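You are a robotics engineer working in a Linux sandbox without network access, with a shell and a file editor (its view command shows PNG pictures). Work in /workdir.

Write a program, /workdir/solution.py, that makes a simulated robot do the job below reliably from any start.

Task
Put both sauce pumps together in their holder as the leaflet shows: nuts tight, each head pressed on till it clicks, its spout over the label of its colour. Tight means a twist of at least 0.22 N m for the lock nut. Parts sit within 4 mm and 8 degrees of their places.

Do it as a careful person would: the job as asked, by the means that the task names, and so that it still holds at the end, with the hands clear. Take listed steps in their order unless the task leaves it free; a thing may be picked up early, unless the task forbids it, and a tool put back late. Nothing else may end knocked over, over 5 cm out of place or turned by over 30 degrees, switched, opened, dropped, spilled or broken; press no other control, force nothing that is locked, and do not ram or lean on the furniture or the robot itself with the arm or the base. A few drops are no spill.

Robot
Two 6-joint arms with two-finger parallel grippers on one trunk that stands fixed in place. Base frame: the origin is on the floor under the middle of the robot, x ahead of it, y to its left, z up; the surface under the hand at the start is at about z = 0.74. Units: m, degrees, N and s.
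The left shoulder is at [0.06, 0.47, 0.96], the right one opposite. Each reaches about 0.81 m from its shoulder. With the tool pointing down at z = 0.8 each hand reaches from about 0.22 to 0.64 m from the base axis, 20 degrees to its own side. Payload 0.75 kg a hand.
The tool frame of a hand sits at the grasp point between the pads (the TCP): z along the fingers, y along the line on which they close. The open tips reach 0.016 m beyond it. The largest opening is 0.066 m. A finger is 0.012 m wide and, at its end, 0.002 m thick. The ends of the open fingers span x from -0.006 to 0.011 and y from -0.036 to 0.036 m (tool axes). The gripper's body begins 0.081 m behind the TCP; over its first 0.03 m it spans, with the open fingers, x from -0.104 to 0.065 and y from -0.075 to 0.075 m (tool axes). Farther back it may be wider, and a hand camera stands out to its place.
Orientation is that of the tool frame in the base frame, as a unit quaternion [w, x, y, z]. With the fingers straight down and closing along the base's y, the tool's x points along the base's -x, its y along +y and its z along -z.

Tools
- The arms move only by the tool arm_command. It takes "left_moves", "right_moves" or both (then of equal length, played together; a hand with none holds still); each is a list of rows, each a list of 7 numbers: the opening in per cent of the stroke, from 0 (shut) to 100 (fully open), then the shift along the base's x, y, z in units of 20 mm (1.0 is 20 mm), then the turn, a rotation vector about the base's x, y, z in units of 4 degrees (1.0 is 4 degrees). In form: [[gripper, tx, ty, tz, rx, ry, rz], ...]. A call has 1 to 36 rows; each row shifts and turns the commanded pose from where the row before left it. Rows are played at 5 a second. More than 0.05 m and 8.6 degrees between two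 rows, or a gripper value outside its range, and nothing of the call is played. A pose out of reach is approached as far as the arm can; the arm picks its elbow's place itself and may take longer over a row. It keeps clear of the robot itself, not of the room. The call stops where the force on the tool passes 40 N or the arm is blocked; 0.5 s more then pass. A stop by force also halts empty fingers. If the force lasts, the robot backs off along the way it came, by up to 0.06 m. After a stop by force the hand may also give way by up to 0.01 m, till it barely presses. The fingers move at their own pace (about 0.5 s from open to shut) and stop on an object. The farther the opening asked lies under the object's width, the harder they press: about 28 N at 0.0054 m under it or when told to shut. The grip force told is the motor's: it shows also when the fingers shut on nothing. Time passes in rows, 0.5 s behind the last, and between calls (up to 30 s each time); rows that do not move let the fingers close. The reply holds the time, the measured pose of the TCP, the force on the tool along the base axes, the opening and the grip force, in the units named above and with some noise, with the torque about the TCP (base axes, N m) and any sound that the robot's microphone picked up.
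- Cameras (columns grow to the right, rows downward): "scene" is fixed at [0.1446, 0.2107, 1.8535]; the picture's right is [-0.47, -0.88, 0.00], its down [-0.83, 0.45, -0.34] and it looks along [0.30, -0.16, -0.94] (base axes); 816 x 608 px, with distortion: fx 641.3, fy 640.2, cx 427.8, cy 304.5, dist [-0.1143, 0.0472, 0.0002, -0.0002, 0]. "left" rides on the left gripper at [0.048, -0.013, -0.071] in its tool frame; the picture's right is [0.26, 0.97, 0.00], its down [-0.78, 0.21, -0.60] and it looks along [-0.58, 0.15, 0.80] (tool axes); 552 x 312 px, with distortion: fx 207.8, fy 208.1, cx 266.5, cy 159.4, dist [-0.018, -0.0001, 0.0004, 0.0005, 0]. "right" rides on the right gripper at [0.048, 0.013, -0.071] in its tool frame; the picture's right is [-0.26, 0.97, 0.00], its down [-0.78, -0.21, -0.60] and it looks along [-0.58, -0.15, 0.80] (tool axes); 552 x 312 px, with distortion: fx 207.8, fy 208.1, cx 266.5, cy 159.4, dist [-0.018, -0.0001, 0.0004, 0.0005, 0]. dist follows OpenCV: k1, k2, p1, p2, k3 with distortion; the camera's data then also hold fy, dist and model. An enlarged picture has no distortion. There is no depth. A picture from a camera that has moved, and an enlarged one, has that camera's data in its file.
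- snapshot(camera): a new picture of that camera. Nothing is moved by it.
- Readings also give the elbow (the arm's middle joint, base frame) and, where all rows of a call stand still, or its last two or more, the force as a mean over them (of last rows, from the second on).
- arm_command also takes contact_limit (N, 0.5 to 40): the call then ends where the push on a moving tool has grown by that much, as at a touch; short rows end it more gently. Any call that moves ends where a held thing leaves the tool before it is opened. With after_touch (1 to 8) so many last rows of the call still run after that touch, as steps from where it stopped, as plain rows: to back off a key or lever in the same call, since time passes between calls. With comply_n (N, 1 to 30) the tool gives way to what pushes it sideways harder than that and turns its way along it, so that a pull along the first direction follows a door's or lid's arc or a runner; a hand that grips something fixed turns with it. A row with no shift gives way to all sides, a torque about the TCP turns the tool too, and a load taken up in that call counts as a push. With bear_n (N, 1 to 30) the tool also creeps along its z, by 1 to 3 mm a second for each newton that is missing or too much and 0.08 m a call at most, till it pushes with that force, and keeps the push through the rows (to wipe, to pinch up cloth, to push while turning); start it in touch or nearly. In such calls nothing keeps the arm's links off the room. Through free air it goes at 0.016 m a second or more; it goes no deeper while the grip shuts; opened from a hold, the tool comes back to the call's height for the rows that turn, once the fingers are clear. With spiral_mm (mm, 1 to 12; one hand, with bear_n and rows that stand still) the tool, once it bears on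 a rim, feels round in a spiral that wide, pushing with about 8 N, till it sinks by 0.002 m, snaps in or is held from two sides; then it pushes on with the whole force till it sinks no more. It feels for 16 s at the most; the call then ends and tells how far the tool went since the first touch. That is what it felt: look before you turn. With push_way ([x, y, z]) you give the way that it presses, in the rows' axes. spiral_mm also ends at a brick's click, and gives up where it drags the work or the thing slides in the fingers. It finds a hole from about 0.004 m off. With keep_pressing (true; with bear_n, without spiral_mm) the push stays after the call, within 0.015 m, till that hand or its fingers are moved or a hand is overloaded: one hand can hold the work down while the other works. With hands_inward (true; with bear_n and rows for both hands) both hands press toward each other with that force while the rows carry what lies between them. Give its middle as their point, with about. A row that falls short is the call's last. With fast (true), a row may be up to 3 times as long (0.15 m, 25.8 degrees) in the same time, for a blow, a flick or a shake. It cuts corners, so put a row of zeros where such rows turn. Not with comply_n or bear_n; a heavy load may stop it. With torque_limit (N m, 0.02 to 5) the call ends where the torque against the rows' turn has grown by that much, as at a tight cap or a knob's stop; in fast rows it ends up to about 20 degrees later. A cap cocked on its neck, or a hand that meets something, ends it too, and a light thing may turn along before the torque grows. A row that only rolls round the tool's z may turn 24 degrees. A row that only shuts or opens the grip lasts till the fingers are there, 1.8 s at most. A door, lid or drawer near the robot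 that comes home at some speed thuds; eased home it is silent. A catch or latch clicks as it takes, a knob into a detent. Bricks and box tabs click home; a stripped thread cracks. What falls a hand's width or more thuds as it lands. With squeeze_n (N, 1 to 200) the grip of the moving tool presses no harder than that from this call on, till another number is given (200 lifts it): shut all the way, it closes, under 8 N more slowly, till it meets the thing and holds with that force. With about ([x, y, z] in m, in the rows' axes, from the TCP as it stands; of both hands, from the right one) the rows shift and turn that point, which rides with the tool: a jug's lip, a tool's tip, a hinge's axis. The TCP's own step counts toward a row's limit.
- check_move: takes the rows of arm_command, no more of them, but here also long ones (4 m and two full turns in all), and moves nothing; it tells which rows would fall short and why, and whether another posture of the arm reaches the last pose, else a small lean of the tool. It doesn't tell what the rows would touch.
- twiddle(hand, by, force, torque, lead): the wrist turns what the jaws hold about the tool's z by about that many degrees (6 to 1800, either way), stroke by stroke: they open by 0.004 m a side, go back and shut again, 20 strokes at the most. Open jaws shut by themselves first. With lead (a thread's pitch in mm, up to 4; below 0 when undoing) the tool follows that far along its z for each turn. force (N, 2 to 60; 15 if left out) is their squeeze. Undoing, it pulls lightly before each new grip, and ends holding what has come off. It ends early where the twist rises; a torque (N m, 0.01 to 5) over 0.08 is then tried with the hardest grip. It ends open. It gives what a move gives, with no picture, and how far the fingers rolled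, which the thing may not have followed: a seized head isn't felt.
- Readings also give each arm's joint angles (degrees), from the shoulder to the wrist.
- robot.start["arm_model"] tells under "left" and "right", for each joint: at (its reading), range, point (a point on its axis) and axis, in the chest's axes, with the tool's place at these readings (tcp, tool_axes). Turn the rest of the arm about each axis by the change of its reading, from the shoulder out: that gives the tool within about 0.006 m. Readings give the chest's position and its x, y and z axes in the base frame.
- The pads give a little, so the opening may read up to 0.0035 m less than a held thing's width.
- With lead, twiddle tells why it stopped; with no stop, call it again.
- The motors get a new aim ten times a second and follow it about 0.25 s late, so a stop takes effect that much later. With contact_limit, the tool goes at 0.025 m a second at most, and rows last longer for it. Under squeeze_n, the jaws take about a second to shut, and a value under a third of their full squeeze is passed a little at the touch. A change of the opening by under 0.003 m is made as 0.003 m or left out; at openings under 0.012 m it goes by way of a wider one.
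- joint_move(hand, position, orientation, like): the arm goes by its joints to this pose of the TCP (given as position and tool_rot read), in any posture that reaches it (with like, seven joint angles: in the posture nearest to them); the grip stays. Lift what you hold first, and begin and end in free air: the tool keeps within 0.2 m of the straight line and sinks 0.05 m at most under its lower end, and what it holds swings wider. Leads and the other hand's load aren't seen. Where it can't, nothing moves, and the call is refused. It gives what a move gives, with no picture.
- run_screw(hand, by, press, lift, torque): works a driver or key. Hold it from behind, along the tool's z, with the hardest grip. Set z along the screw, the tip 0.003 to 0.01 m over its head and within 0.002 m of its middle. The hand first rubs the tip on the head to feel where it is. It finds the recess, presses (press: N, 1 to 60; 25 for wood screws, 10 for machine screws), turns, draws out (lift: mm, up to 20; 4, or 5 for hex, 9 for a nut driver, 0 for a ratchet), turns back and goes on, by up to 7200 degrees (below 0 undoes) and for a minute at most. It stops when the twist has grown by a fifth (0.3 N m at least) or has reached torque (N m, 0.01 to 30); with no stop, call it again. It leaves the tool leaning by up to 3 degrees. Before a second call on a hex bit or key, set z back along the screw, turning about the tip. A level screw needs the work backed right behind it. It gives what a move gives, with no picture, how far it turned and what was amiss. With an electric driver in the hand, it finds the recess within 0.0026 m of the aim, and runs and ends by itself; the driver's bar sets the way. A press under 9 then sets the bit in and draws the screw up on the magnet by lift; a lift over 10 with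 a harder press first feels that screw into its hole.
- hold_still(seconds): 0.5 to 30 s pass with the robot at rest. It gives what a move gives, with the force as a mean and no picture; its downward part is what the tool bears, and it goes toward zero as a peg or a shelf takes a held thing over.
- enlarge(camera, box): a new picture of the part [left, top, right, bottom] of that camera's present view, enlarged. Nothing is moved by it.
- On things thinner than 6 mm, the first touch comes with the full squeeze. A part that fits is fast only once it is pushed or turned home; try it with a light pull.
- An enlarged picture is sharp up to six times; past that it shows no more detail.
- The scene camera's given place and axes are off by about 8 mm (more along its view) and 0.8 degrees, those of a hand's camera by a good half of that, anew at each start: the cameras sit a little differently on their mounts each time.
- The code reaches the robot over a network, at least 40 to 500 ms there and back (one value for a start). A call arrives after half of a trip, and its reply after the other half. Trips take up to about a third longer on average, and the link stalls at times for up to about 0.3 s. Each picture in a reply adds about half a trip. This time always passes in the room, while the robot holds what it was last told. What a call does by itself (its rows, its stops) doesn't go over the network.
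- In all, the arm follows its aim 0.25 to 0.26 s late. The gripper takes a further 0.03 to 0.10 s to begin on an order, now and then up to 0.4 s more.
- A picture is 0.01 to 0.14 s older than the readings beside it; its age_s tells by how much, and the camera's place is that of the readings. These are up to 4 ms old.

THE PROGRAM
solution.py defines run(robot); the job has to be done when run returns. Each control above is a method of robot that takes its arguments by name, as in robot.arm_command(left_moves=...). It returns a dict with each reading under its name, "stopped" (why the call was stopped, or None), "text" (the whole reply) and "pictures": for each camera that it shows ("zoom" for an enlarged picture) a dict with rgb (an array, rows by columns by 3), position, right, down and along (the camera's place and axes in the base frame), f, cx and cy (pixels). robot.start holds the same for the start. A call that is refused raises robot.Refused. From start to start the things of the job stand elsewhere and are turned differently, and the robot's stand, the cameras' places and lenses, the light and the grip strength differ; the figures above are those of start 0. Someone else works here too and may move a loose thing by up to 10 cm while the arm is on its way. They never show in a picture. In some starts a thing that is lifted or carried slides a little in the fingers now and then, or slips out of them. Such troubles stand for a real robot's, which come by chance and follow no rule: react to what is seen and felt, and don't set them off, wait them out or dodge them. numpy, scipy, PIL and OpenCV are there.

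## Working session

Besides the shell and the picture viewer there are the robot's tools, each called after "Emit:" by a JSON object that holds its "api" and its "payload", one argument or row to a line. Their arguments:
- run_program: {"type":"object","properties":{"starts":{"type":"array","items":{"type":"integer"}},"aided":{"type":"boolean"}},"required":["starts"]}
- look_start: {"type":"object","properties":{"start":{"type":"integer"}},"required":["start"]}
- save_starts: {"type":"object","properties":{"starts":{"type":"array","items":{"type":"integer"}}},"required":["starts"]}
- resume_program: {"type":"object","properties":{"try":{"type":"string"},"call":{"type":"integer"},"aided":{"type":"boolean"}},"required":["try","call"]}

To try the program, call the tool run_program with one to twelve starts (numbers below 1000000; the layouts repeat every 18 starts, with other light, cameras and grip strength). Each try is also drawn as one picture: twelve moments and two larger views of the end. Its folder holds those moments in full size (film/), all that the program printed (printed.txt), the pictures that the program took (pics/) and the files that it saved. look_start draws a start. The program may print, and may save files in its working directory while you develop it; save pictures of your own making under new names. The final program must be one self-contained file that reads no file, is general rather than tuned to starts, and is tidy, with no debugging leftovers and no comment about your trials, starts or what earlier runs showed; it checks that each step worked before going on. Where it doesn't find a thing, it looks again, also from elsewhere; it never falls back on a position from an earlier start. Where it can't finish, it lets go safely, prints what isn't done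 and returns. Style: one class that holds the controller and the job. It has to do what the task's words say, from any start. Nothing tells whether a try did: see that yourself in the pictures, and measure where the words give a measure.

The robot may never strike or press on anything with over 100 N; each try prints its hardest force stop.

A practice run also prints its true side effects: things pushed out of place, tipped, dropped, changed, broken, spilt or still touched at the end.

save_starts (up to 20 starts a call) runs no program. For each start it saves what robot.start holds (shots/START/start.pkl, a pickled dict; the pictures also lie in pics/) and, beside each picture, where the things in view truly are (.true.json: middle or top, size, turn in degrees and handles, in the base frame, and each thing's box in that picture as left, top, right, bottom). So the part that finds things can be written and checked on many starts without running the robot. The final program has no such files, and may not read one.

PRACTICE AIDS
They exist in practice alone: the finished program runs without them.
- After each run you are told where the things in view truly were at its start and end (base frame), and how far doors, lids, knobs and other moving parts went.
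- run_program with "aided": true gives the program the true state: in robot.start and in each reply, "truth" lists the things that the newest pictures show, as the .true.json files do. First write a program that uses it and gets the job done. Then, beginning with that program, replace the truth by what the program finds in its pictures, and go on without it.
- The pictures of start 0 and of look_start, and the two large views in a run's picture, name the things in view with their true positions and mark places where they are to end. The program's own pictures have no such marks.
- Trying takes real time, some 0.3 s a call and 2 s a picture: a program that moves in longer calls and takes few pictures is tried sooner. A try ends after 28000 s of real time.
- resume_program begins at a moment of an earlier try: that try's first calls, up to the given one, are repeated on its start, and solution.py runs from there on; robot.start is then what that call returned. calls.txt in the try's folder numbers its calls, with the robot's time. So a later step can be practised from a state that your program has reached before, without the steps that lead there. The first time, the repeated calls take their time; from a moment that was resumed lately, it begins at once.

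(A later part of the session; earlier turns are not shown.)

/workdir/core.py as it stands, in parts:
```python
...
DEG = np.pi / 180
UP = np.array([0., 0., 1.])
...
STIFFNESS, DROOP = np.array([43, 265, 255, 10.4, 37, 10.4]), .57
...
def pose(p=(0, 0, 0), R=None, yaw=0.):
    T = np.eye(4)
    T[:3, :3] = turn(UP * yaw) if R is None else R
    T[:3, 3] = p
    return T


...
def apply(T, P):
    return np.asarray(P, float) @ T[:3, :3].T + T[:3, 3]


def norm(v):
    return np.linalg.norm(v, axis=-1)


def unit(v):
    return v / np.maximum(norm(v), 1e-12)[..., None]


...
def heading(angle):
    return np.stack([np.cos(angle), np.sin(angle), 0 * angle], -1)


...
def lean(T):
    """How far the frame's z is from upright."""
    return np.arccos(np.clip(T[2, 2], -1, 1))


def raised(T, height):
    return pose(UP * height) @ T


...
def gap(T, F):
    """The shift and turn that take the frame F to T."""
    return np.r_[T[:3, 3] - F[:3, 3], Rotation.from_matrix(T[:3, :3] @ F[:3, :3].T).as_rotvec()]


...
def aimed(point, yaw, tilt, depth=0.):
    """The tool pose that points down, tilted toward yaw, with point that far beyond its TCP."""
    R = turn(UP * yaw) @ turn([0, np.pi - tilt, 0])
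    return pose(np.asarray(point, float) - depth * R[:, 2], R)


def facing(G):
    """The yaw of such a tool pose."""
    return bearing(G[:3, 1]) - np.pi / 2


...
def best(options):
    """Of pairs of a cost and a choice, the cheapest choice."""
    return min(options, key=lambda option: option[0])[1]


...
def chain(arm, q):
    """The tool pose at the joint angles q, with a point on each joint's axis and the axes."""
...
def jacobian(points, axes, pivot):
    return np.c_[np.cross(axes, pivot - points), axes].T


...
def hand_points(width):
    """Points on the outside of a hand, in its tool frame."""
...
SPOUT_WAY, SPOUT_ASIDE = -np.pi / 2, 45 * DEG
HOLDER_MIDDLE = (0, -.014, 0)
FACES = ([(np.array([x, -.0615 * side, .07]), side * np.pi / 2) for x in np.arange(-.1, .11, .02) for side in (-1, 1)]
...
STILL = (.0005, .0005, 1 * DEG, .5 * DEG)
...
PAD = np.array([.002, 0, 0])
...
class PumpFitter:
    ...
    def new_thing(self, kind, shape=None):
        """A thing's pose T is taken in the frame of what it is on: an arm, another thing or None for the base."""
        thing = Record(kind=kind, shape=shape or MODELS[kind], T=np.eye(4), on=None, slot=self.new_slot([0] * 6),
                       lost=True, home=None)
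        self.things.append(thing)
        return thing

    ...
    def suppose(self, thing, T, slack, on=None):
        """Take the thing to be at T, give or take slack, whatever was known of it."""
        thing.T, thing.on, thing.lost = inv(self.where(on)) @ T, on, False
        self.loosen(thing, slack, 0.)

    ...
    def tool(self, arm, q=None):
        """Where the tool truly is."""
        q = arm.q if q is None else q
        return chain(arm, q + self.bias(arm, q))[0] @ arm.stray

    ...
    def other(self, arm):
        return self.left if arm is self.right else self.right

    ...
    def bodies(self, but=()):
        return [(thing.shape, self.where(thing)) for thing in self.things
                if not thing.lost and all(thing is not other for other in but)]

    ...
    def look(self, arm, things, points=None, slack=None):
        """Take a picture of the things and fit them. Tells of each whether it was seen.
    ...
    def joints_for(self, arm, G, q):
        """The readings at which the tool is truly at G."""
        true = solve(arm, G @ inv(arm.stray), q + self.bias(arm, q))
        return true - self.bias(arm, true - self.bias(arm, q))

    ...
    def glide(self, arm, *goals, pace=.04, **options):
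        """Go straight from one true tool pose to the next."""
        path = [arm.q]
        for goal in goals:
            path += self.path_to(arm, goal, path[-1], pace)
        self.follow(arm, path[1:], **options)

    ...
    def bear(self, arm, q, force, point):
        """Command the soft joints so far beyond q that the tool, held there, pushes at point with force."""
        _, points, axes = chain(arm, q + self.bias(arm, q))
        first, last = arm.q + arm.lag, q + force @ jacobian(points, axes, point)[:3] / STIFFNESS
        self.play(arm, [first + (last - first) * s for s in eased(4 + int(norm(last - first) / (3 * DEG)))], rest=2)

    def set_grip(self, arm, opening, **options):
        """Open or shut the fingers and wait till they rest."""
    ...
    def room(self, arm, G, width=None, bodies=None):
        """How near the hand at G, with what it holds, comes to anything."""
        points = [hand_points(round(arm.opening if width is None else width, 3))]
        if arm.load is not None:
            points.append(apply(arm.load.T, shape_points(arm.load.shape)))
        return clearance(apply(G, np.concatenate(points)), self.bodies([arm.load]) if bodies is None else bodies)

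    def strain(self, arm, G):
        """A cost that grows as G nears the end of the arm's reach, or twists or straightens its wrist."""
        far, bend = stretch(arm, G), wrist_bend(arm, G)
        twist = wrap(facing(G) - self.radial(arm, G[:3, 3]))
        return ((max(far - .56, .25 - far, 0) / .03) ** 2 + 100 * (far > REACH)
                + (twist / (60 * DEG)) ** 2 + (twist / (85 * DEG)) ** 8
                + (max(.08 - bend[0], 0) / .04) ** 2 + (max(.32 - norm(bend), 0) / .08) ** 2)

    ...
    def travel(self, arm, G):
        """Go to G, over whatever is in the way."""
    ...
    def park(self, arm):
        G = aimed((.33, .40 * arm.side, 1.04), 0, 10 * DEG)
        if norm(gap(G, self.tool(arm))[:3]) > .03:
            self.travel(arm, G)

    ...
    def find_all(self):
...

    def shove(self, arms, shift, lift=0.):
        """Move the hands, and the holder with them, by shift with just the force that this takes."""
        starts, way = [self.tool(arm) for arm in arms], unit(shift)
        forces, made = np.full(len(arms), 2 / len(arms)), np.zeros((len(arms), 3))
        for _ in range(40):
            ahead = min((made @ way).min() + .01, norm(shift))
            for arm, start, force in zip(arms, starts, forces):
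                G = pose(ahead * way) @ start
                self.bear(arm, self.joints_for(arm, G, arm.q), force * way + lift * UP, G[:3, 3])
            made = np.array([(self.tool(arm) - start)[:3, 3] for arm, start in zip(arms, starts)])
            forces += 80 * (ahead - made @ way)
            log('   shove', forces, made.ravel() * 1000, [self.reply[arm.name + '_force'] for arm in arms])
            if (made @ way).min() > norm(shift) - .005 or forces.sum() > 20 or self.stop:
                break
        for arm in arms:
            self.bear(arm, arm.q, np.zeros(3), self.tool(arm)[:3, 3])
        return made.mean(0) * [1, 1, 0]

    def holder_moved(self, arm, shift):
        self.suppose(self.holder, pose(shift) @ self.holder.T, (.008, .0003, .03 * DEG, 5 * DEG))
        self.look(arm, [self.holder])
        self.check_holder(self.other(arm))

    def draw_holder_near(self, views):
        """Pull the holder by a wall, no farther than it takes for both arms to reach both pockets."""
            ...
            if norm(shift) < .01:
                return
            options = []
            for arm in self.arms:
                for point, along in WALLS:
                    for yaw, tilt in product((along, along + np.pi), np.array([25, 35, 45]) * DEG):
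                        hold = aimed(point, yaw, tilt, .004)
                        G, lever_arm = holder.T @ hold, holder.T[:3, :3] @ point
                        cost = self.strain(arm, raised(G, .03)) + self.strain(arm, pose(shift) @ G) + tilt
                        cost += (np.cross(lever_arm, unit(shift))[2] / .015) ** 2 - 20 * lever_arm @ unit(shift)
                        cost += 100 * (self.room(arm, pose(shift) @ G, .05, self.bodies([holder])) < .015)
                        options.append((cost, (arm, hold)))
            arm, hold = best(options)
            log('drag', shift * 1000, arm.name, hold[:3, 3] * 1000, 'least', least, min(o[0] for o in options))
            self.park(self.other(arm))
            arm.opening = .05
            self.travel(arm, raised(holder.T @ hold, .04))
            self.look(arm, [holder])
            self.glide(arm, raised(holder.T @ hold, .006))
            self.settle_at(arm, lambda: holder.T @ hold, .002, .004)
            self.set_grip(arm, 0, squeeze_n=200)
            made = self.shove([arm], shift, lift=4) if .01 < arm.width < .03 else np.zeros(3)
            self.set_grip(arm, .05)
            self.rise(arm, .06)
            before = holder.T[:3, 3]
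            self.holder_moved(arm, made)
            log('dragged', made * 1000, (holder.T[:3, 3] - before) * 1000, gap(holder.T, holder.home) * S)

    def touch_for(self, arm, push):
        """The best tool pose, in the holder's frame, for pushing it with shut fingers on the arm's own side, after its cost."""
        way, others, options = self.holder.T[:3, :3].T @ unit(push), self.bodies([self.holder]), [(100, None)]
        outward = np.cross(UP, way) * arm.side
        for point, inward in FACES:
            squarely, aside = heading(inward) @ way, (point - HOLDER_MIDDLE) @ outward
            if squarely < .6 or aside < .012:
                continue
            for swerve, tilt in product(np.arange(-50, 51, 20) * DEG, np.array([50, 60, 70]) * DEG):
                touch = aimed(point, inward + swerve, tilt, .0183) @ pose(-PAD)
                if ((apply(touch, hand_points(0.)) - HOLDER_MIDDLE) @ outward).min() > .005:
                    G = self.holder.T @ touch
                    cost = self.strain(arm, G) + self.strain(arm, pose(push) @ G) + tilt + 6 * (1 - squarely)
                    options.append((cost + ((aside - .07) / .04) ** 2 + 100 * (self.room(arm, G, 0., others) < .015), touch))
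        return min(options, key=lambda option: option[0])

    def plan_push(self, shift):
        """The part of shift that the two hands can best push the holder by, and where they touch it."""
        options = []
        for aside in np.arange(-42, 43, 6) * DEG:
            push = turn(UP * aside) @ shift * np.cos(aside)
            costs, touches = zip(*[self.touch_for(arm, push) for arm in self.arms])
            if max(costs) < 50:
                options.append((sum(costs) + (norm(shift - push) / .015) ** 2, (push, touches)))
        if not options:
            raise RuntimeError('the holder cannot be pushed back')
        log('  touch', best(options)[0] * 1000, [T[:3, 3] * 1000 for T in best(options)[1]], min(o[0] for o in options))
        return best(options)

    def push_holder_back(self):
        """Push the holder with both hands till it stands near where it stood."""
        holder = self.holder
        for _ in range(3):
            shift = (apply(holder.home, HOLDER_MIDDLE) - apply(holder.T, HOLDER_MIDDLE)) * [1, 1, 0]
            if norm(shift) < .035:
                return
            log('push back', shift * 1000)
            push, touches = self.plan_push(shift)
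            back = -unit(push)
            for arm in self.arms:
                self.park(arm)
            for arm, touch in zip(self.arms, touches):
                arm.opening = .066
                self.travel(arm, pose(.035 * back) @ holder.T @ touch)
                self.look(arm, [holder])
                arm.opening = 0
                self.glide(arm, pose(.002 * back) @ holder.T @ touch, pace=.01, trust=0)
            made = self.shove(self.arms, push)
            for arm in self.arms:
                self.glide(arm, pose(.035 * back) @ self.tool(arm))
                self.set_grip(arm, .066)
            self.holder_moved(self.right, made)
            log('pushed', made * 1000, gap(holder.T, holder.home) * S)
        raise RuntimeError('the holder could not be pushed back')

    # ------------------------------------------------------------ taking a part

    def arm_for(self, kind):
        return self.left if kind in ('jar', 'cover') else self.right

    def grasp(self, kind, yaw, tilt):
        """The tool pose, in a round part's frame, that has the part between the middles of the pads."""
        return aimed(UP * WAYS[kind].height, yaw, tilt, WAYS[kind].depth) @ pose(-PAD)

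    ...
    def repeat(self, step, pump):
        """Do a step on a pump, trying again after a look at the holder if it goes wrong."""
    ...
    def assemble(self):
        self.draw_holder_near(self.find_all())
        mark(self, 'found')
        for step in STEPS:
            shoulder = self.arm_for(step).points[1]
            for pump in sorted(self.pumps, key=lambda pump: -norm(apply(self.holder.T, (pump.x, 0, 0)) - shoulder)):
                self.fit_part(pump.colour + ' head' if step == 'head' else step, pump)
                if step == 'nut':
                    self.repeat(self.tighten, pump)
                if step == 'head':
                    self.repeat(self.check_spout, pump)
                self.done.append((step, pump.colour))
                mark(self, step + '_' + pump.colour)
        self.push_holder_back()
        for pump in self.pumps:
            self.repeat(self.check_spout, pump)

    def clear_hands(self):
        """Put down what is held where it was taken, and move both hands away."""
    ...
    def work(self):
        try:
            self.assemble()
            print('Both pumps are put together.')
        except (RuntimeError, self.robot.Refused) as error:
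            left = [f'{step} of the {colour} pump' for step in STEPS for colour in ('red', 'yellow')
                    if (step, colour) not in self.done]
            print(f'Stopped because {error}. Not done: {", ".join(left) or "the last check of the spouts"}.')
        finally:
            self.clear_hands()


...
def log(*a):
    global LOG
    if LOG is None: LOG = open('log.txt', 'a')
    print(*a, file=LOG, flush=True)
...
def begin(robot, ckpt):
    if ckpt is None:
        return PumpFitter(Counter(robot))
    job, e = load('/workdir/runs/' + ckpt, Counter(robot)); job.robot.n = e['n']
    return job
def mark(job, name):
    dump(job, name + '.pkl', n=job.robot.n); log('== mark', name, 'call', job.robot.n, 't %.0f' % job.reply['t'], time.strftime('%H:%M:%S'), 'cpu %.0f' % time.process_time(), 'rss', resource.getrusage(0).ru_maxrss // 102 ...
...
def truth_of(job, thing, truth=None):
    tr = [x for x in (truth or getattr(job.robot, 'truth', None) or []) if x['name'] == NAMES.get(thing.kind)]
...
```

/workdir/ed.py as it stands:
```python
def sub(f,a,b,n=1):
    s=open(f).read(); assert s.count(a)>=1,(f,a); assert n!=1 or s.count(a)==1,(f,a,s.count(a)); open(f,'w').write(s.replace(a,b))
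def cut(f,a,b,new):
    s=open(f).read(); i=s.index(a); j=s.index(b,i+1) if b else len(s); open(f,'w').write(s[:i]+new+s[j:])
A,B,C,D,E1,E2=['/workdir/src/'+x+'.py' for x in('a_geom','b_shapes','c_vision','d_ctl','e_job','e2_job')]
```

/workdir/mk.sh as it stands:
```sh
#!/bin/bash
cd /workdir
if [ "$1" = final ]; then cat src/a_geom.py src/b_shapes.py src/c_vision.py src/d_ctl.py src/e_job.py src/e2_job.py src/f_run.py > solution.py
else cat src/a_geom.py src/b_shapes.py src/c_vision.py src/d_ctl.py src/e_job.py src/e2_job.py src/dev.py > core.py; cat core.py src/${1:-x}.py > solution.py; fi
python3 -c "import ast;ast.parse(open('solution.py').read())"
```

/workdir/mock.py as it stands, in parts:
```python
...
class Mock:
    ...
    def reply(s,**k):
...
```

```bash
cd /workdir; cp -r src old/src_030; cat > /tmp/e1.py <<'EOF'
from ed import *
cut(E2, "    def shove(self, arms", "    def holder_moved", '''    def effort(self, arm, G, shift):
        """A cost for shoving the holder by shift from the tool pose G.

        The soft arm's command has to run ahead of it, but neither too far nor into the trunk."""
        cost = self.strain(arm, G) + self.strain(arm, pose(shift) @ G)
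        if cost > 20:
            return 100
        q = self.joints_for(arm, pose(shift) @ G, arm.q)
        J = jacobian(*chain(arm, q)[1:], G[:3, 3] + shift)[:3]
        lead = J @ (SHOVING_FORCE * unit(shift) @ J / STIFFNESS)
        wrist = apply(G, [0, 0, -.2])[0] + min(shift[0] + lead[0], -.015)
        return cost + (max(norm(lead) - .055, 0) / .006) ** 2 + (max(TRUNK - wrist, 0) / .004) ** 2 + 100 * (q[1] > 66 * DEG)

    def shove(self, arm, shift, lift=0.):
        """Move the hand, and the holder with it, by shift with just the force that this takes."""
        start, way, force, made = self.tool(arm), unit(shift), 2., np.zeros(3)
        for _ in range(40):
            ahead = min(made @ way + .01, norm(shift))
            G = pose(ahead * way) @ start
            self.bear(arm, self.joints_for(arm, G, arm.q), force * way + lift * UP, G[:3, 3])
            made = (self.tool(arm) - start)[:3, 3] * [1, 1, 0]
            force += 80 * (ahead - made @ way)
            log('   shove %.1f' % force, gap(self.tool(arm), start) * S, self.reply[arm.name + '_force'], arm.lag / DEG)
            if made @ way > norm(shift) - .005 or force > 2 * SHOVING_FORCE or self.stop:
                break
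        self.bear(arm, arm.q, np.zeros(3), self.tool(arm)[:3, 3])
        return made

''')
sub(E2, "cost = self.strain(arm, raised(G, .03)) + self.strain(arm, pose(shift) @ G) + tilt\n", "cost = self.strain(arm, raised(G, .03)) + self.effort(arm, G, shift) + tilt\n")
sub(E2, "self.shove([arm], shift, lift=4)", "self.shove(arm, shift, lift=4)")
cut(E2, "    def touch_for(self", "    # ------------------------------------------------------------ taking a part", '''    def plan_push(self, shift):
        """The arm, its tool pose in the holder's frame and the shift of a push that gets the holder nearest to shift."""
        holder, others, options = self.holder, self.bodies([self.holder]), []
        for (inward, depth, half), aslant in product(FACES, np.arange(-30, 31, 6) * DEG):
            way = heading(inward + aslant)
            point = HOLDER_MIDDLE - way * depth / np.cos(aslant) + UP * .055
            push = holder.T[:3, :3] @ way * (holder.T[:3, :3] @ way @ shift)
            if holder.T[:3, :3] @ way @ shift < .015 or abs(point @ heading(inward + np.pi / 2)) > half:
                continue
            for swerve, tilt in product(np.arange(-60, 61, 15) * DEG, np.array([25, 35, 45, 55]) * DEG):
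                touch = aimed(point, inward + swerve, tilt, .0183) @ pose(-PAD)
                touch = pose(-way * (.002 + (apply(touch, hand_points(0.)[:64]) - point).dot(heading(inward)).max())) @ touch
                if self.room(self.right, holder.T @ touch, 0., self.bodies()) > .001 and self.room(self.right, holder.T @ touch, 0., others) > .012:
                    cost = (norm(shift - push) / .015) ** 2 + (aslant / (20 * DEG)) ** 2 + (swerve / (60 * DEG)) ** 2
                    options += [(cost + self.effort(arm, holder.T @ touch, push), (arm, touch, push)) for arm in self.arms]
        if not any(cost < 100 for cost, _ in options):
            raise RuntimeError('the holder cannot be pushed back')
        arm, touch, push = best(options)
        log('  touch', arm.name, push * 1000, touch[:3, 3] * 1000, facing(holder.T @ touch) / DEG, 180 - lean(touch) / DEG, min(o[0] for o in options), self.effort(arm, holder.T @ touch, push))
        return best(options)

    def push_holder_back(self):
        """Push the holder with shut fingers till it stands near where it stood."""
        holder = self.holder
        for pushes_left in range(4, -1, -1):
            shift = (apply(holder.home, HOLDER_MIDDLE) - apply(holder.T, HOLDER_MIDDLE)) * [1, 1, 0]
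            if norm(shift) < (.038 if pushes_left else .05):
                return
            if pushes_left:
                log('push back', shift * 1000)
                for arm in self.arms:
                    self.park(arm)
                arm, touch, push = self.plan_push(shift)
                back = -.015 * unit(push)
                arm.opening = 0
                self.travel(arm, raised(pose(back) @ holder.T @ touch, .02))
                self.look(arm, [holder])
                self.glide(arm, pose(back) @ holder.T @ touch, holder.T @ touch, pace=.01, trust=0)
                made = self.shove(arm, push)
                self.glide(arm, raised(pose(2 * back) @ self.tool(arm), .02))
                self.set_grip(arm, .066)
                self.holder_moved(arm, made)
                log('pushed', made * 1000, gap(holder.T, holder.home) * S, truth_of(self, holder))
        raise RuntimeError('the holder could not be pushed back')

''')
cut(D, "HOLDER_MIDDLE =", "WALLS =", '''HOLDER_MIDDLE, SHOVING_FORCE, TRUNK = (0, -.014, 0), 10, .165
FACES = ((0., .122, .055), (np.pi / 2, .0475, .11), (np.pi, .122, .055), (-np.pi / 2, .0755, .11))
''')
EOF
PYTHONPATH=. python3 /tmp/e1.py && ./mk.sh && (python3 mock.py 1 3 4 11 > /tmp/m1.txt 2>&1 & python3 mock.py 12 15 17 > /tmp/m2.txt 2>&1; wait; grep -v "turn head\|tighten" /tmp/m1.txt /tmp/m2.txt | cut -d: -f2-)
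```

```text
layout 1
   drag [-120.  -16.    0.] left [ 0.   27.83 90.83] least 0.012 1.7791440338107485
   dragged [-118.95  -15.86   -0.  ] [-118.95  -15.86    0.  ] [-118.95  -15.86    0.      0.      0.      0.  ]
   push back [118.95  15.86   0.  ]
     touch left [119.19   2.08   0.  ] [-23.94  75.31  71.14] -31.999999999999993 35.00000000000003 2.0527272420144698 0.33610308684027984
Both pumps are put together.
   t 1596 calls 455 cpu 25 stretch 0.598 minpitch 17 hands 0.196 ('left', ['pick', 'settle_at', 'approach'], array([0.4 , 0.34, 0.77])) roll 79 spin 150 
layout 3
   drag [-32. -16.   0.] right [-114.5    -1.69   91.63] least 0.012 0.5329088414180658
   dragged [-32. -16.  -0.] [-32. -16.   0.] [-32. -16.   0.   0.   0.   0.]
Both pumps are put together.
   t 1544 calls 442 cpu 23 stretch 0.598 minpitch 17 hands 0.156 ('left', ['pick', 'settle_at', 'approach'], array([0.37, 0.33, 0.77])) roll 83 spin 152 
layout 4
   drag [-32. -24.   0.] right [-0.   -2.83 90.83] least 0.012 0.9897420160699472
   dragged [-32. -24.  -0.] [-32. -24.   0.] [-32. -24.   0.   0.   0.   0.]
   push back [32. 24.  0.]
     touch left [30.66 -1.61  0.  ] [-136.23  -55.38   71.14] -20.99999999999999 35.00000000000003 4.527928610799097 0.7956843438419334
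Both pumps are put together.
   t 1580 calls 450 cpu 21 stretch 0.599 minpitch 17 hands 0.195 ('right', ['pick', 'settle_at', 'approach'], array([ 0.49, -0.27,  0.76])) roll 87 spin 145 
layout 11
   drag [-88. -40.   0.] right [ 42.83 -54.    90.83] least 0.012 2.0593785187900453
   dragged [-88. -40.   0.] [-88. -40.   0.] [-88. -40.   0.   0.   0.   0.]
   push back [88. 40.  0.]
     touch right [17.28 60.28  0.  ] [135.81 -57.64  71.14] 76.99999999999999 35.00000000000003 25.353693410544256 0.4283516003791633
   push back [ 71.46 -17.68   0.  ]
     touch left [ 14.04 -38.58   0.  ] [-136.4   -57.83   71.14] -72.99999999999999 35.00000000000003 18.153211608342833 0.684942402955691
   push back [57.78 19.91  0.  ]
     touch right [ 9.67 33.71  0.  ] [135.81 -57.64  71.14] 76.99999999999999 35.00000000000003 12.486249116306206 0.47844257412397895
   push back [ 48.12 -13.8    0.  ]
     touch left [ 10.06 -27.65   0.  ] [-136.4   -57.83   71.14] -72.99999999999999 35.00000000000003 8.917904781041353 0.7572510912691168
Both pumps are put together.
   t 1710 calls 489 cpu 28 stretch 0.599 minpitch 18 hands 0.154 ('right', ['pick', 'settle_at', 'approach'], array([ 0.37, -0.4 ,  0.77])) roll 82 spin 135 
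layout 12
   drag [-72. -24.   0.] left [-114.5    26.69   91.63] least 0.012 -0.4301305318166795
   dragged [-72. -24.  -0.] [-72. -24.   0.] [-72. -24.   0.   0.   0.   0.]
   push back [72. 24.  0.]
     touch right [72.18 23.45  0.  ] [-136.66   -2.83   71.14] 39.000000000000014 35.00000000000003 0.5487761331189103 0.39480091286281926
Both pumps are put together.
   t 1618 calls 471 cpu 25 stretch 0.598 minpitch 17 hands 0.153 ('left', ['pick', 'settle_at', 'approach'], array([0.38, 0.43, 0.77])) roll 89 spin 163 
layout 15
   drag [-56. -24.   0.] right [-41.69  54.    91.63] least 0.012 0.08723361486319381
   dragged [-55.15 -23.64  -0.  ] [-55.15 -23.64   0.  ] [-55.15 -23.64   0.     0.     0.     0.  ]
   push back [55.15 23.64  0.  ]
     touch right [56.83 18.47  0.  ] [-41.79  76.89  69.35] 23.999999999999996 45.0 2.499163856658712 0.6778013245285835
Both pumps are put together.
   t 1620 calls 459 cpu 26 stretch 0.598 minpitch 18 hands 0.156 ('right', ['pick', 'settle_at', 'approach'], array([ 0.41, -0.27,  0.77])) roll 76 spin 149 
layout 17
   drag [-56. -72.   0.] right [-62.83 -54.    90.83] least 0.012 1.4897589422564663
   dragged [-55.26 -71.04  -0.  ] [-55.26 -71.04   0.  ] [-55.26 -71.04   0.     0.     0.     0.  ]
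   push back [55.26 71.04  0.  ]
     touch right [72.51 32.28  0.  ] [-136.4   -57.83   71.14] 21.000000000000004 35.00000000000003 9.734319248247424 0.8617865518675318
   push back [-17.26  38.76   0.  ]
Stopped because the holder cannot be pushed back. Not done: the last check of the spouts.
   t 1677 calls 491 cpu 23 stretch 0.598 minpitch 17 hands 0.154 ('left', ['pick', 'settle_at', 'approach'], array([0.4 , 0.34, 0.77])) roll 81 spin 152 
```

```bash
cd /workdir; cat > /tmp/e1.py <<'EOF'
from ed import *
cut(E2, "    def plan_push(self", "    # ------------------------------------------------------------ taking a part", '''    def plan_push(self, shift):
        """The arm, its tool pose in the holder's frame and the shift of the push that best makes up for shift."""
        T, others, options = self.holder.T, self.bodies([self.holder]), [(100, None)]
        for (inward, depth, half), aslant in product(FACES, np.arange(-30, 31, 6) * DEG):
            way = heading(inward + aslant)
            point, length = HOLDER_MIDDLE - way * depth / np.cos(aslant) + UP * .04, T[:3, :3] @ way @ shift
            if length < .015 or abs(point @ heading(inward + np.pi / 2)) > half:
                continue
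            push = length * T[:3, :3] @ way
            for swerve, tilt in product(np.arange(-45, 46, 15) * DEG, np.arange(30, 61, 10) * DEG):
                touch = aimed(point - .006 * way, inward + swerve, tilt, .0183) @ pose(-PAD)
                if self.room(self.right, T @ touch, 0.) > .001 and self.room(self.right, T @ touch, 0., others) > .012:
                    cost = (norm(shift - push) / .015) ** 2 + (aslant / (20 * DEG)) ** 2 + swerve ** 2 + tilt
                    options += [(cost + self.effort(arm, T @ touch, push), (arm, touch, push)) for arm in self.arms]
        if best(options):  # log
            arm, touch, push = best(options)  # log
            log('  touch', arm.name, push * 1000, touch[:3, 3] * 1000, facing(T @ touch) / DEG, 180 - lean(touch) / DEG, min(o[0] for o in options), self.effort(arm, T @ touch, push))
        return best(options)

    def way_home(self):
        return (apply(self.holder.home, HOLDER_MIDDLE) - apply(self.holder.T, HOLDER_MIDDLE)) * [1, 1, 0]

    def push_holder_back(self):
        """Push the holder with shut fingers till it stands near where it stood."""
        holder = self.holder
        for _ in range(4):
            log('push back', self.way_home() * 1000)
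            plan = norm(self.way_home()) > .043 and self.plan_push(self.way_home())
            if not plan:
                return
            arm, touch, push = plan
            back = -.015 * unit(push)
            self.park(self.other(arm))
            arm.opening = .066
            self.travel(arm, raised(pose(2 * back) @ holder.T @ touch, .02))
            self.look(arm, [holder])
            arm.opening = 0
            self.glide(arm, pose(back) @ holder.T @ touch, holder.T @ touch, pace=.01, trust=0)
            made = self.shove(arm, push)
            self.glide(arm, raised(pose(2 * back) @ self.tool(arm), .02))
            self.set_grip(arm, .066)
            self.holder_moved(arm, made)
            log('pushed', made * 1000, gap(holder.T, holder.home) * S, truth_of(self, holder))

''')
sub(E2, '''            self.repeat(self.check_spout, pump)

    def clear''', '''            self.repeat(self.check_spout, pump)
        if norm(self.way_home()) > .05:
            raise RuntimeError('the holder could not be pushed back to its place')

    def clear''')
sub(E2, '"the last check of the spouts"', '"the last checks"')
EOF
PYTHONPATH=. python3 /tmp/e1.py && ./mk.sh && (python3 mock.py 1 4 11 > /tmp/m1.txt 2>&1 & python3 mock.py 12 15 17 > /tmp/m2.txt 2>&1; wait; grep -v "turn head\|tighten" /tmp/m1.txt /tmp/m2.txt | cut -d: -f2-)
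```

```text
layout 1
   drag [-120.  -16.    0.] left [ 0.   27.83 90.83] least 0.012 1.7791440338107485
   dragged [-118.95  -15.86   -0.  ] [-118.95  -15.86    0.  ] [-118.95  -15.86    0.      0.      0.      0.  ]
   push back [118.95  15.86   0.  ]
     touch left [119.1   14.62   0.  ] [-34.14  74.15  56.85] -31.999999999999993 30.0 3.4290936095111304 1.3900625142111958
   push back [-0.15  1.24  0.  ]
Both pumps are put together.
   t 1591 calls 454 cpu 26 stretch 0.598 minpitch 17 hands 0.196 ('left', ['pick', 'settle_at', 'approach'], array([0.4 , 0.34, 0.77])) roll 79 spin 150 
layout 4
   drag [-32. -24.   0.] right [-0.   -2.83 90.83] least 0.012 0.9897420160699472
   dragged [-32. -24.  -0.] [-32. -24.   0.] [-32. -24.   0.   0.   0.   0.]
   push back [32. 24.  0.]
Both pumps are put together.
   t 1529 calls 437 cpu 25 stretch 0.598 minpitch 17 hands 0.195 ('right', ['pick', 'settle_at', 'approach'], array([ 0.49, -0.27,  0.76])) roll 87 spin 145 
layout 11
   drag [-88. -40.   0.] right [ 42.83 -54.    90.83] least 0.012 2.0593785187900453
   dragged [-88. -40.   0.] [-88. -40.   0.] [-88. -40.   0.   0.   0.   0.]
   push back [88. 40.  0.]
     touch right [90.56 32.96  0.  ] [ 17.29 -82.05  50.88] 2.0000000000000027 59.999999999999986 3.7958491363109776 1.6893221787560568
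   push back [-2.56  7.04  0.  ]
Both pumps are put together.
   t 1602 calls 455 cpu 26 stretch 0.604 minpitch 18 hands 0.154 ('right', ['pick', 'settle_at', 'approach'], array([ 0.37, -0.4 ,  0.77])) roll 82 spin 135 
layout 12
   drag [-72. -24.   0.] left [-114.5    26.69   91.63] least 0.012 -0.4301305318166795
   dragged [-72. -24.  -0.] [-72. -24.   0.] [-72. -24.   0.   0.   0.   0.]
   push back [72. 24.  0.]
     touch right [69.01 30.72  0.  ] [-135.17  -15.92   56.85] 39.000000000000014 30.0 1.1312660984211484 0.2983778578653329
   push back [ 2.99 -6.72  0.  ]
Both pumps are put together.
   t 1617 calls 471 cpu 26 stretch 0.598 minpitch 17 hands 0.153 ('left', ['pick', 'settle_at', 'approach'], array([0.38, 0.43, 0.77])) roll 89 spin 163 
layout 15
   drag [-56. -24.   0.] right [-41.69  54.    91.63] least 0.012 0.08723361486319381
   dragged [-55.15 -23.64  -0.  ] [-55.15 -23.64   0.  ] [-55.15 -23.64   0.     0.     0.     0.  ]
   push back [55.15 23.64  0.  ]
     touch right [56.83 18.47  0.  ] [-41.17  75.84  55.3 ] 23.999999999999996 40.0 3.274991296680427 0.7313413859445287
   push back [-1.68  5.17  0.  ]
Both pumps are put together.
   t 1620 calls 459 cpu 28 stretch 0.598 minpitch 18 hands 0.156 ('right', ['pick', 'settle_at', 'approach'], array([ 0.41, -0.27,  0.77])) roll 76 spin 149 
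layout 17
   drag [-56. -72.   0.] right [-62.83 -54.    90.83] least 0.012 1.4897589422564663
   dragged [-55.26 -71.04  -0.  ] [-55.26 -71.04   0.  ] [-55.26 -71.04   0.     0.     0.     0.  ]
   push back [55.26 71.04  0.  ]
     touch right [72.51 32.28  0.  ] [-136.57  -60.61   55.3 ] 36.0 40.0 10.176045471063615 0.39372539607795476
   push back [-17.26  38.76   0.  ]
Both pumps are put together.
   t 1685 calls 492 cpu 27 stretch 0.599 minpitch 17 hands 0.154 ('left', ['pick', 'settle_at', 'approach'], array([0.4 , 0.34, 0.77])) roll 83 spin 152 
```

```bash
cd /workdir; cat > src/pb.py <<'EOF'
def run(robot):
    job = begin(robot, None)
    try:
        views = job.find_all()
        mark(job, 'surveyed')
        job.draw_holder_near(views)
        mark(job, 'found')
        for kind, x in (('red head', -.06), ('yellow head', .06)):
            job.suppose(job.new_thing(kind), job.holder.T @ pose((x, 0, .204), yaw=-np.pi / 2), STILL, job.holder)
        job.push_holder_back()
        job.clear_hands()
    except Exception:
        log(traceback.format_exc())
    mark(job, 'end')
EOF
./mk.sh pb
```

```text
(no output)
```

Emit:
{"api": "run_program", "payload": {
  "starts": [181,183,184,191,192,195,197],
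  "aided": true
}}

```text
start 181: the program ran to its end; ended at 249 s after 113 calls; force stops 0; side effects: none; picture: runs/031_start181/film.png
truly, at the start (base frame, m): sauce pump holder middle [0.525, 0.066, 0.787], turned 73.0 degrees; square sauce jar middle [0.548, 0.48, 0.8], turned -87.0 degrees; jar cover middle [0.44, 0.45, 0.76], turned 6.0 degrees; pump barrel middle [0.585, -0.141, 0.808], turned -90.0 degrees; pump plunger middle [0.602, -0.401, 0.79], turned -100.0 degrees; return spring middle [0.51, -0.141, 0.775], turned -90.0 degrees; valve ball middle [0.44, -0.141, 0.753], turned -90.0 degrees; portion collar middle [0.365, -0.141, 0.752], turned -90.0 degrees; square sauce jar middle [0.556, 0.344, 0.8], turned -87.0 degrees; jar cover middle [0.406, 0.336, 0.76], turned -87.0 degrees; pump barrel middle [0.585, -0.206, 0.808], turned -90.0 degrees; pump plunger middle [0.566, -0.301, 0.795], turned 142.0 degrees; return spring middle [0.51, -0.206, 0.775], turned -90.0 degrees; valve ball middle [0.44, -0.206, 0.753], turned -90.0 degrees; portion collar middle [0.365, -0.206, 0.752], turned -90.0 degrees; lock nut middle [0.5, -0.263, 0.757], turned -90.0 degrees
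truly, at the end (base frame, m): sauce pump holder middle [0.515, 0.031, 0.787], turned 75.0 degrees; square sauce jar middle [0.548, 0.48, 0.8], turned -87.0 degrees; jar cover middle [0.44, 0.45, 0.76], turned 6.0 degrees; pump barrel middle [0.591, -0.155, 0.808], turned -91.0 degrees; pump plunger middle [0.602, -0.413, 0.79], turned -103.0 degrees; return spring middle [0.516, -0.154, 0.775], turned -91.0 degrees; valve ball middle [0.446, -0.151, 0.753], turned -92.0 degrees; portion collar middle [0.371, -0.15, 0.752], turned -91.0 degrees; square sauce jar middle [0.556, 0.344, 0.8], turned -87.0 degrees; jar cover middle [0.406, 0.336, 0.76], turned -87.0 degrees; pump barrel middle [0.589, -0.22, 0.808], turned -91.0 degrees; pump plunger middle [0.568, -0.315, 0.795], turned 140.0 degrees; return spring middle [0.514, -0.218, 0.775], turned -91.0 degrees; valve ball middle [0.444, -0.216, 0.753], turned -92.0 degrees; portion collar middle [0.37, -0.215, 0.752], turned -91.0 degrees; lock nut middle [0.503, -0.275, 0.757], turned -91.0 degrees

start 183: the program ran to its end; ended at 167 s after 71 calls; force stops 0; side effects: none; picture: runs/031_start183/film.png
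truly, at the start (base frame, m): sauce pump holder middle [0.444, 0.054, 0.787], turned 24.0 degrees; square sauce jar middle [0.578, 0.434, 0.8], turned -176.0 degrees; jar cover middle [0.36, 0.476, 0.76], turned 109.0 degrees; pump barrel middle [0.585, -0.141, 0.808], turned -90.0 degrees; pump plunger middle [0.596, -0.426, 0.79], turned -125.0 degrees; return spring middle [0.51, -0.141, 0.775], turned -90.0 degrees; valve ball middle [0.44, -0.141, 0.753], turned -90.0 degrees; portion collar middle [0.365, -0.141, 0.752], turned -90.0 degrees; square sauce jar middle [0.547, 0.324, 0.8], turned -88.0 degrees; jar cover middle [0.377, 0.324, 0.76], turned 94.0 degrees; pump barrel middle [0.585, -0.206, 0.808], turned -90.0 degrees; pump plunger middle [0.585, -0.341, 0.795], turned -90.0 degrees; return spring middle [0.51, -0.206, 0.775], turned -90.0 degrees; valve ball middle [0.44, -0.206, 0.753], turned -90.0 degrees; portion collar middle [0.365, -0.206, 0.752], turned -90.0 degrees; lock nut middle [0.5, -0.263, 0.757], turned -90.0 degrees
truly, at the end (base frame, m): sauce pump holder middle [0.413, 0.052, 0.787], turned 24.0 degrees; square sauce jar middle [0.578, 0.434, 0.8], turned -176.0 degrees; jar cover middle [0.36, 0.476, 0.76], turned 109.0 degrees; pump barrel middle [0.585, -0.141, 0.808], turned -90.0 degrees; pump plunger middle [0.596, -0.426, 0.79], turned -125.0 degrees; return spring middle [0.51, -0.141, 0.775], turned -90.0 degrees; valve ball middle [0.44, -0.141, 0.753], turned -90.0 degrees; portion collar middle [0.365, -0.141, 0.752], turned -90.0 degrees; square sauce jar middle [0.547, 0.324, 0.8], turned -88.0 degrees; jar cover middle [0.377, 0.324, 0.76], turned 94.0 degrees; pump barrel middle [0.585, -0.206, 0.808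], turned -90.0 degrees; pump plunger middle [0.585, -0.341, 0.795], turned -90.0 degrees; return spring middle [0.51, -0.206, 0.775], turned -90.0 degrees; valve ball middle [0.44, -0.206, 0.753], turned -90.0 degrees; portion collar middle [0.365, -0.206, 0.752], turned -90.0 degrees; lock nut middle [0.5, -0.263, 0.757], turned -90.0 degrees

start 184: the program ran to its end; ended at 238 s after 96 calls; force stops 0; side effects: none; picture: runs/031_start184/film.png
truly, at the start (base frame, m): sauce pump holder middle [0.466, 0.058, 0.787], turned -21.0 degrees; square sauce jar middle [0.575, 0.45, 0.8], turned -17.0 degrees; jar cover middle [0.426, 0.441, 0.76], turned -92.0 degrees; pump barrel middle [0.585, -0.141, 0.808], turned -90.0 degrees; pump plunger middle [0.618, -0.4, 0.79], turned -179.0 degrees; return spring middle [0.51, -0.141, 0.775], turned -90.0 degrees; valve ball middle [0.44, -0.141, 0.753], turned -90.0 degrees; portion collar middle [0.365, -0.141, 0.752], turned -90.0 degrees; square sauce jar middle [0.599, 0.32, 0.8], turned -105.0 degrees; jar cover middle [0.457, 0.298, 0.76], turned 117.0 degrees; pump barrel middle [0.585, -0.206, 0.808], turned -90.0 degrees; pump plunger middle [0.516, -0.421, 0.79], turned -77.0 degrees; return spring middle [0.51, -0.206, 0.775], turned -90.0 degrees; valve ball middle [0.44, -0.206, 0.753], turned -90.0 degrees; portion collar middle [0.365, -0.206, 0.752], turned -90.0 degrees; lock nut middle [0.5, -0.263, 0.757], turned -90.0 degrees
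truly, at the end (base frame, m): sauce pump holder middle [0.456, 0.033, 0.787], turned -19.0 degrees; square sauce jar middle [0.575, 0.45, 0.8], turned -17.0 degrees; jar cover middle [0.426, 0.441, 0.76], turned -92.0 degrees; pump barrel middle [0.585, -0.141, 0.808], turned -90.0 degrees; pump plunger middle [0.618, -0.4, 0.79], turned -179.0 degrees; return spring middle [0.51, -0.141, 0.775], turned -90.0 degrees; valve ball middle [0.44, -0.141, 0.753], turned -90.0 degrees; portion collar middle [0.365, -0.141, 0.752], turned -90.0 degrees; square sauce jar middle [0.599, 0.32, 0.8], turned -105.0 degrees; jar cover middle [0.457, 0.298, 0.76], turned 117.0 degrees; pump barrel middle [0.585, -0.206, 0.808], turned -90.0 degrees; pump plunger middle [0.516, -0.421, 0.79], turned -77.0 degrees; return spring middle [0.51, -0.206, 0.775], turned -90.0 degrees; valve ball middle [0.44, -0.206, 0.753], turned -90.0 degrees; portion collar middle [0.365, -0.206, 0.752], turned -90.0 degrees; lock nut middle [0.5, -0.263, 0.757], turned -90.0 degrees

start 191: the program ran to its end; ended at 288 s after 140 calls; force stops 0; side effects: none; picture: runs/031_start191/film.png
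truly, at the start (base frame, m): sauce pump holder middle [0.502, 0.069, 0.787], turned -88.0 degrees; square sauce jar middle [0.506, 0.494, 0.8], turned 54.0 degrees; jar cover middle [0.376, 0.458, 0.76], turned -94.0 degrees; pump barrel middle [0.585, -0.141, 0.808], turned -90.0 degrees; pump plunger middle [0.556, -0.284, 0.795], turned 41.0 degrees; return spring middle [0.51, -0.141, 0.775], turned -90.0 degrees; valve ball middle [0.44, -0.141, 0.753], turned -90.0 degrees; portion collar middle [0.365, -0.141, 0.752], turned -90.0 degrees; square sauce jar middle [0.585, 0.35, 0.8], turned -133.0 degrees; jar cover middle [0.42, 0.341, 0.76], turned -85.0 degrees; pump barrel middle [0.585, -0.206, 0.808], turned -90.0 degrees; pump plunger middle [0.611, -0.415, 0.79], turned -63.0 degrees; return spring middle [0.51, -0.206, 0.775], turned -90.0 degrees; valve ball middle [0.44, -0.206, 0.753], turned -90.0 degrees; portion collar middle [0.365, -0.206, 0.752], turned -90.0 degrees; lock nut middle [0.5, -0.263, 0.757], turned -90.0 degrees
truly, at the end (base frame, m): sauce pump holder middle [0.499, 0.046, 0.787], turned -88.0 degrees; square sauce jar middle [0.506, 0.494, 0.8], turned 54.0 degrees; jar cover middle [0.376, 0.458, 0.76], turned -94.0 degrees; pump barrel middle [0.585, -0.141, 0.808], turned -90.0 degrees; pump plunger middle [0.556, -0.284, 0.795], turned 41.0 degrees; return spring middle [0.51, -0.141, 0.775], turned -90.0 degrees; valve ball middle [0.44, -0.141, 0.753], turned -90.0 degrees; portion collar middle [0.365, -0.141, 0.752], turned -90.0 degrees; square sauce jar middle [0.585, 0.35, 0.8], turned -133.0 degrees; jar cover middle [0.42, 0.341, 0.76], turned -85.0 degrees; pump barrel middle [0.585, -0.206, 0.808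], turned -90.0 degrees; pump plunger middle [0.611, -0.415, 0.79], turned -63.0 degrees; return spring middle [0.51, -0.206, 0.775], turned -90.0 degrees; valve ball middle [0.44, -0.206, 0.753], turned -90.0 degrees; portion collar middle [0.365, -0.206, 0.752], turned -90.0 degrees; lock nut middle [0.5, -0.263, 0.757], turned -90.0 degrees

start 192: the program ran to its end; ended at 234 s after 109 calls; force stops 0; side effects: none; picture: runs/031_start192/film.png
truly, at the start (base frame, m): sauce pump holder middle [0.483, 0.066, 0.787], turned 24.0 degrees; square sauce jar middle [0.54, 0.449, 0.8], turned -85.0 degrees; jar cover middle [0.391, 0.434, 0.76], turned -85.0 degrees; pump barrel middle [0.535, -0.141, 0.808], turned -90.0 degrees; pump plunger middle [0.52, -0.315, 0.795], turned 79.0 degrees; return spring middle [0.46, -0.141, 0.775], turned -90.0 degrees; valve ball middle [0.39, -0.141, 0.753], turned -90.0 degrees; portion collar middle [0.315, -0.141, 0.752], turned -90.0 degrees; square sauce jar middle [0.57, 0.344, 0.8], turned 1.0 degrees; jar cover middle [0.404, 0.299, 0.76], turned -85.0 degrees; pump barrel middle [0.535, -0.206, 0.808], turned -90.0 degrees; pump plunger middle [0.561, -0.368, 0.795], turned 163.0 degrees; return spring middle [0.46, -0.206, 0.775], turned -90.0 degrees; valve ball middle [0.39, -0.206, 0.753], turned -90.0 degrees; portion collar middle [0.315, -0.206, 0.752], turned -90.0 degrees; lock nut middle [0.45, -0.263, 0.757], turned -90.0 degrees
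truly, at the end (base frame, m): sauce pump holder middle [0.44, 0.067, 0.787], turned 29.0 degrees; square sauce jar middle [0.54, 0.449, 0.8], turned -85.0 degrees; jar cover middle [0.391, 0.434, 0.76], turned -85.0 degrees; pump barrel middle [0.535, -0.141, 0.808], turned -90.0 degrees; pump plunger middle [0.52, -0.315, 0.795], turned 79.0 degrees; return spring middle [0.46, -0.141, 0.775], turned -90.0 degrees; valve ball middle [0.39, -0.141, 0.753], turned -90.0 degrees; portion collar middle [0.315, -0.141, 0.752], turned -90.0 degrees; square sauce jar middle [0.57, 0.344, 0.8], turned 1.0 degrees; jar cover middle [0.404, 0.299, 0.76], turned -85.0 degrees; pump barrel middle [0.535, -0.206, 0.808], turned -90.0 degrees; pump plunger middle [0.561, -0.368, 0.795], turned 163.0 degrees; return spring middle [0.46, -0.206, 0.775], turned -90.0 degrees; valve ball middle [0.39, -0.206, 0.753], turned -90.0 degrees; portion collar middle [0.315, -0.206, 0.752], turned -90.0 degrees; lock nut middle [0.45, -0.263, 0.757], turned -90.0 degrees

start 195: the program ran to its end; ended at 326 s after 144 calls; force stops 0; side effects: none; picture: runs/031_start195/film.png
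truly, at the start (base frame, m): sauce pump holder middle [0.496, 0.062, 0.787], turned 84.0 degrees; square sauce jar middle [0.55, 0.437, 0.8], turned -90.0 degrees; jar cover middle [0.399, 0.446, 0.76], turned -159.0 degrees; pump barrel middle [0.585, -0.141, 0.808], turned -90.0 degrees; pump plunger middle [0.616, -0.292, 0.795], turned 86.0 degrees; return spring middle [0.51, -0.141, 0.775], turned -90.0 degrees; valve ball middle [0.44, -0.141, 0.753], turned -90.0 degrees; portion collar middle [0.365, -0.141, 0.752], turned -90.0 degrees; square sauce jar middle [0.528, 0.327, 0.8], turned 179.0 degrees; jar cover middle [0.4, 0.301, 0.76], turned -90.0 degrees; pump barrel middle [0.585, -0.206, 0.808], turned -90.0 degrees; pump plunger middle [0.591, -0.421, 0.79], turned 158.0 degrees; return spring middle [0.51, -0.206, 0.775], turned -90.0 degrees; valve ball middle [0.44, -0.206, 0.753], turned -90.0 degrees; portion collar middle [0.365, -0.206, 0.752], turned -90.0 degrees; lock nut middle [0.5, -0.263, 0.757], turned -90.0 degrees
truly, at the end (base frame, m): sauce pump holder middle [0.465, 0.035, 0.787], turned 84.0 degrees; square sauce jar middle [0.55, 0.437, 0.8], turned -90.0 degrees; jar cover middle [0.399, 0.446, 0.76], turned -159.0 degrees; pump barrel middle [0.585, -0.141, 0.808], turned -90.0 degrees; pump plunger middle [0.616, -0.292, 0.795], turned 86.0 degrees; return spring middle [0.51, -0.141, 0.775], turned -90.0 degrees; valve ball middle [0.44, -0.141, 0.753], turned -90.0 degrees; portion collar middle [0.365, -0.141, 0.752], turned -90.0 degrees; square sauce jar middle [0.528, 0.327, 0.8], turned 179.0 degrees; jar cover middle [0.4, 0.301, 0.76], turned -90.0 degrees; pump barrel middle [0.585, -0.206, 0.808],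 turned -90.0 degrees; pump plunger middle [0.591, -0.421, 0.79], turned 158.0 degrees; return spring middle [0.51, -0.206, 0.775], turned -90.0 degrees; valve ball middle [0.44, -0.206, 0.753], turned -90.0 degrees; portion collar middle [0.365, -0.206, 0.752], turned -90.0 degrees; lock nut middle [0.5, -0.263, 0.757], turned -90.0 degrees

start 197: the program ran to its end; ended at 283 s after 130 calls; force stops 0; side effects: none; picture: runs/031_start197/film.png
truly, at the start (base frame, m): sauce pump holder middle [0.48, 0.096, 0.787], turned 6.0 degrees; square sauce jar middle [0.59, 0.49, 0.8], turned 171.0 degrees; jar cover middle [0.392, 0.477, 0.76], turned 107.0 degrees; pump barrel middle [0.574, -0.143, 0.808], turned -91.0 degrees; pump plunger middle [0.571, -0.278, 0.795], turned -91.0 degrees; return spring middle [0.499, -0.141, 0.775], turned -91.0 degrees; valve ball middle [0.429, -0.139, 0.753], turned -91.0 degrees; portion collar middle [0.354, -0.138, 0.752], turned -91.0 degrees; square sauce jar middle [0.533, 0.327, 0.8], turned -26.0 degrees; jar cover middle [0.402, 0.335, 0.76], turned -91.0 degrees; pump barrel middle [0.573, -0.208, 0.808], turned -91.0 degrees; pump plunger middle [0.576, -0.371, 0.795], turned 110.0 degrees; return spring middle [0.498, -0.206, 0.775], turned -91.0 degrees; valve ball middle [0.428, -0.204, 0.753], turned -91.0 degrees; portion collar middle [0.353, -0.203, 0.752], turned -91.0 degrees; lock nut middle [0.486, -0.263, 0.757], turned -91.0 degrees
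truly, at the end (base frame, m): sauce pump holder middle [0.497, 0.033, 0.787], turned 10.0 degrees; square sauce jar middle [0.59, 0.49, 0.8], turned 171.0 degrees; jar cover middle [0.392, 0.477, 0.76], turned 107.0 degrees; pump barrel middle [0.574, -0.143, 0.808], turned -91.0 degrees; pump plunger middle [0.571, -0.278, 0.795], turned -91.0 degrees; return spring middle [0.499, -0.141, 0.775], turned -91.0 degrees; valve ball middle [0.429, -0.139, 0.753], turned -91.0 degrees; portion collar middle [0.354, -0.138, 0.752], turned -91.0 degrees; square sauce jar middle [0.533, 0.327, 0.8], turned -26.0 degrees; jar cover middle [0.402, 0.335, 0.76], turned -91.0 degrees; pump barrel middle [0.573, -0.208, 0.808], turned -91.0 degrees; pump plunger middle [0.576, -0.371, 0.795], turned 110.0 degrees; return spring middle [0.498, -0.206, 0.775], turned -91.0 degrees; valve ball middle [0.428, -0.204, 0.753], turned -91.0 degrees; portion collar middle [0.353, -0.203, 0.752], turned -91.0 degrees; lock nut middle [0.486, -0.263, 0.757], turned -91.0 degrees
```

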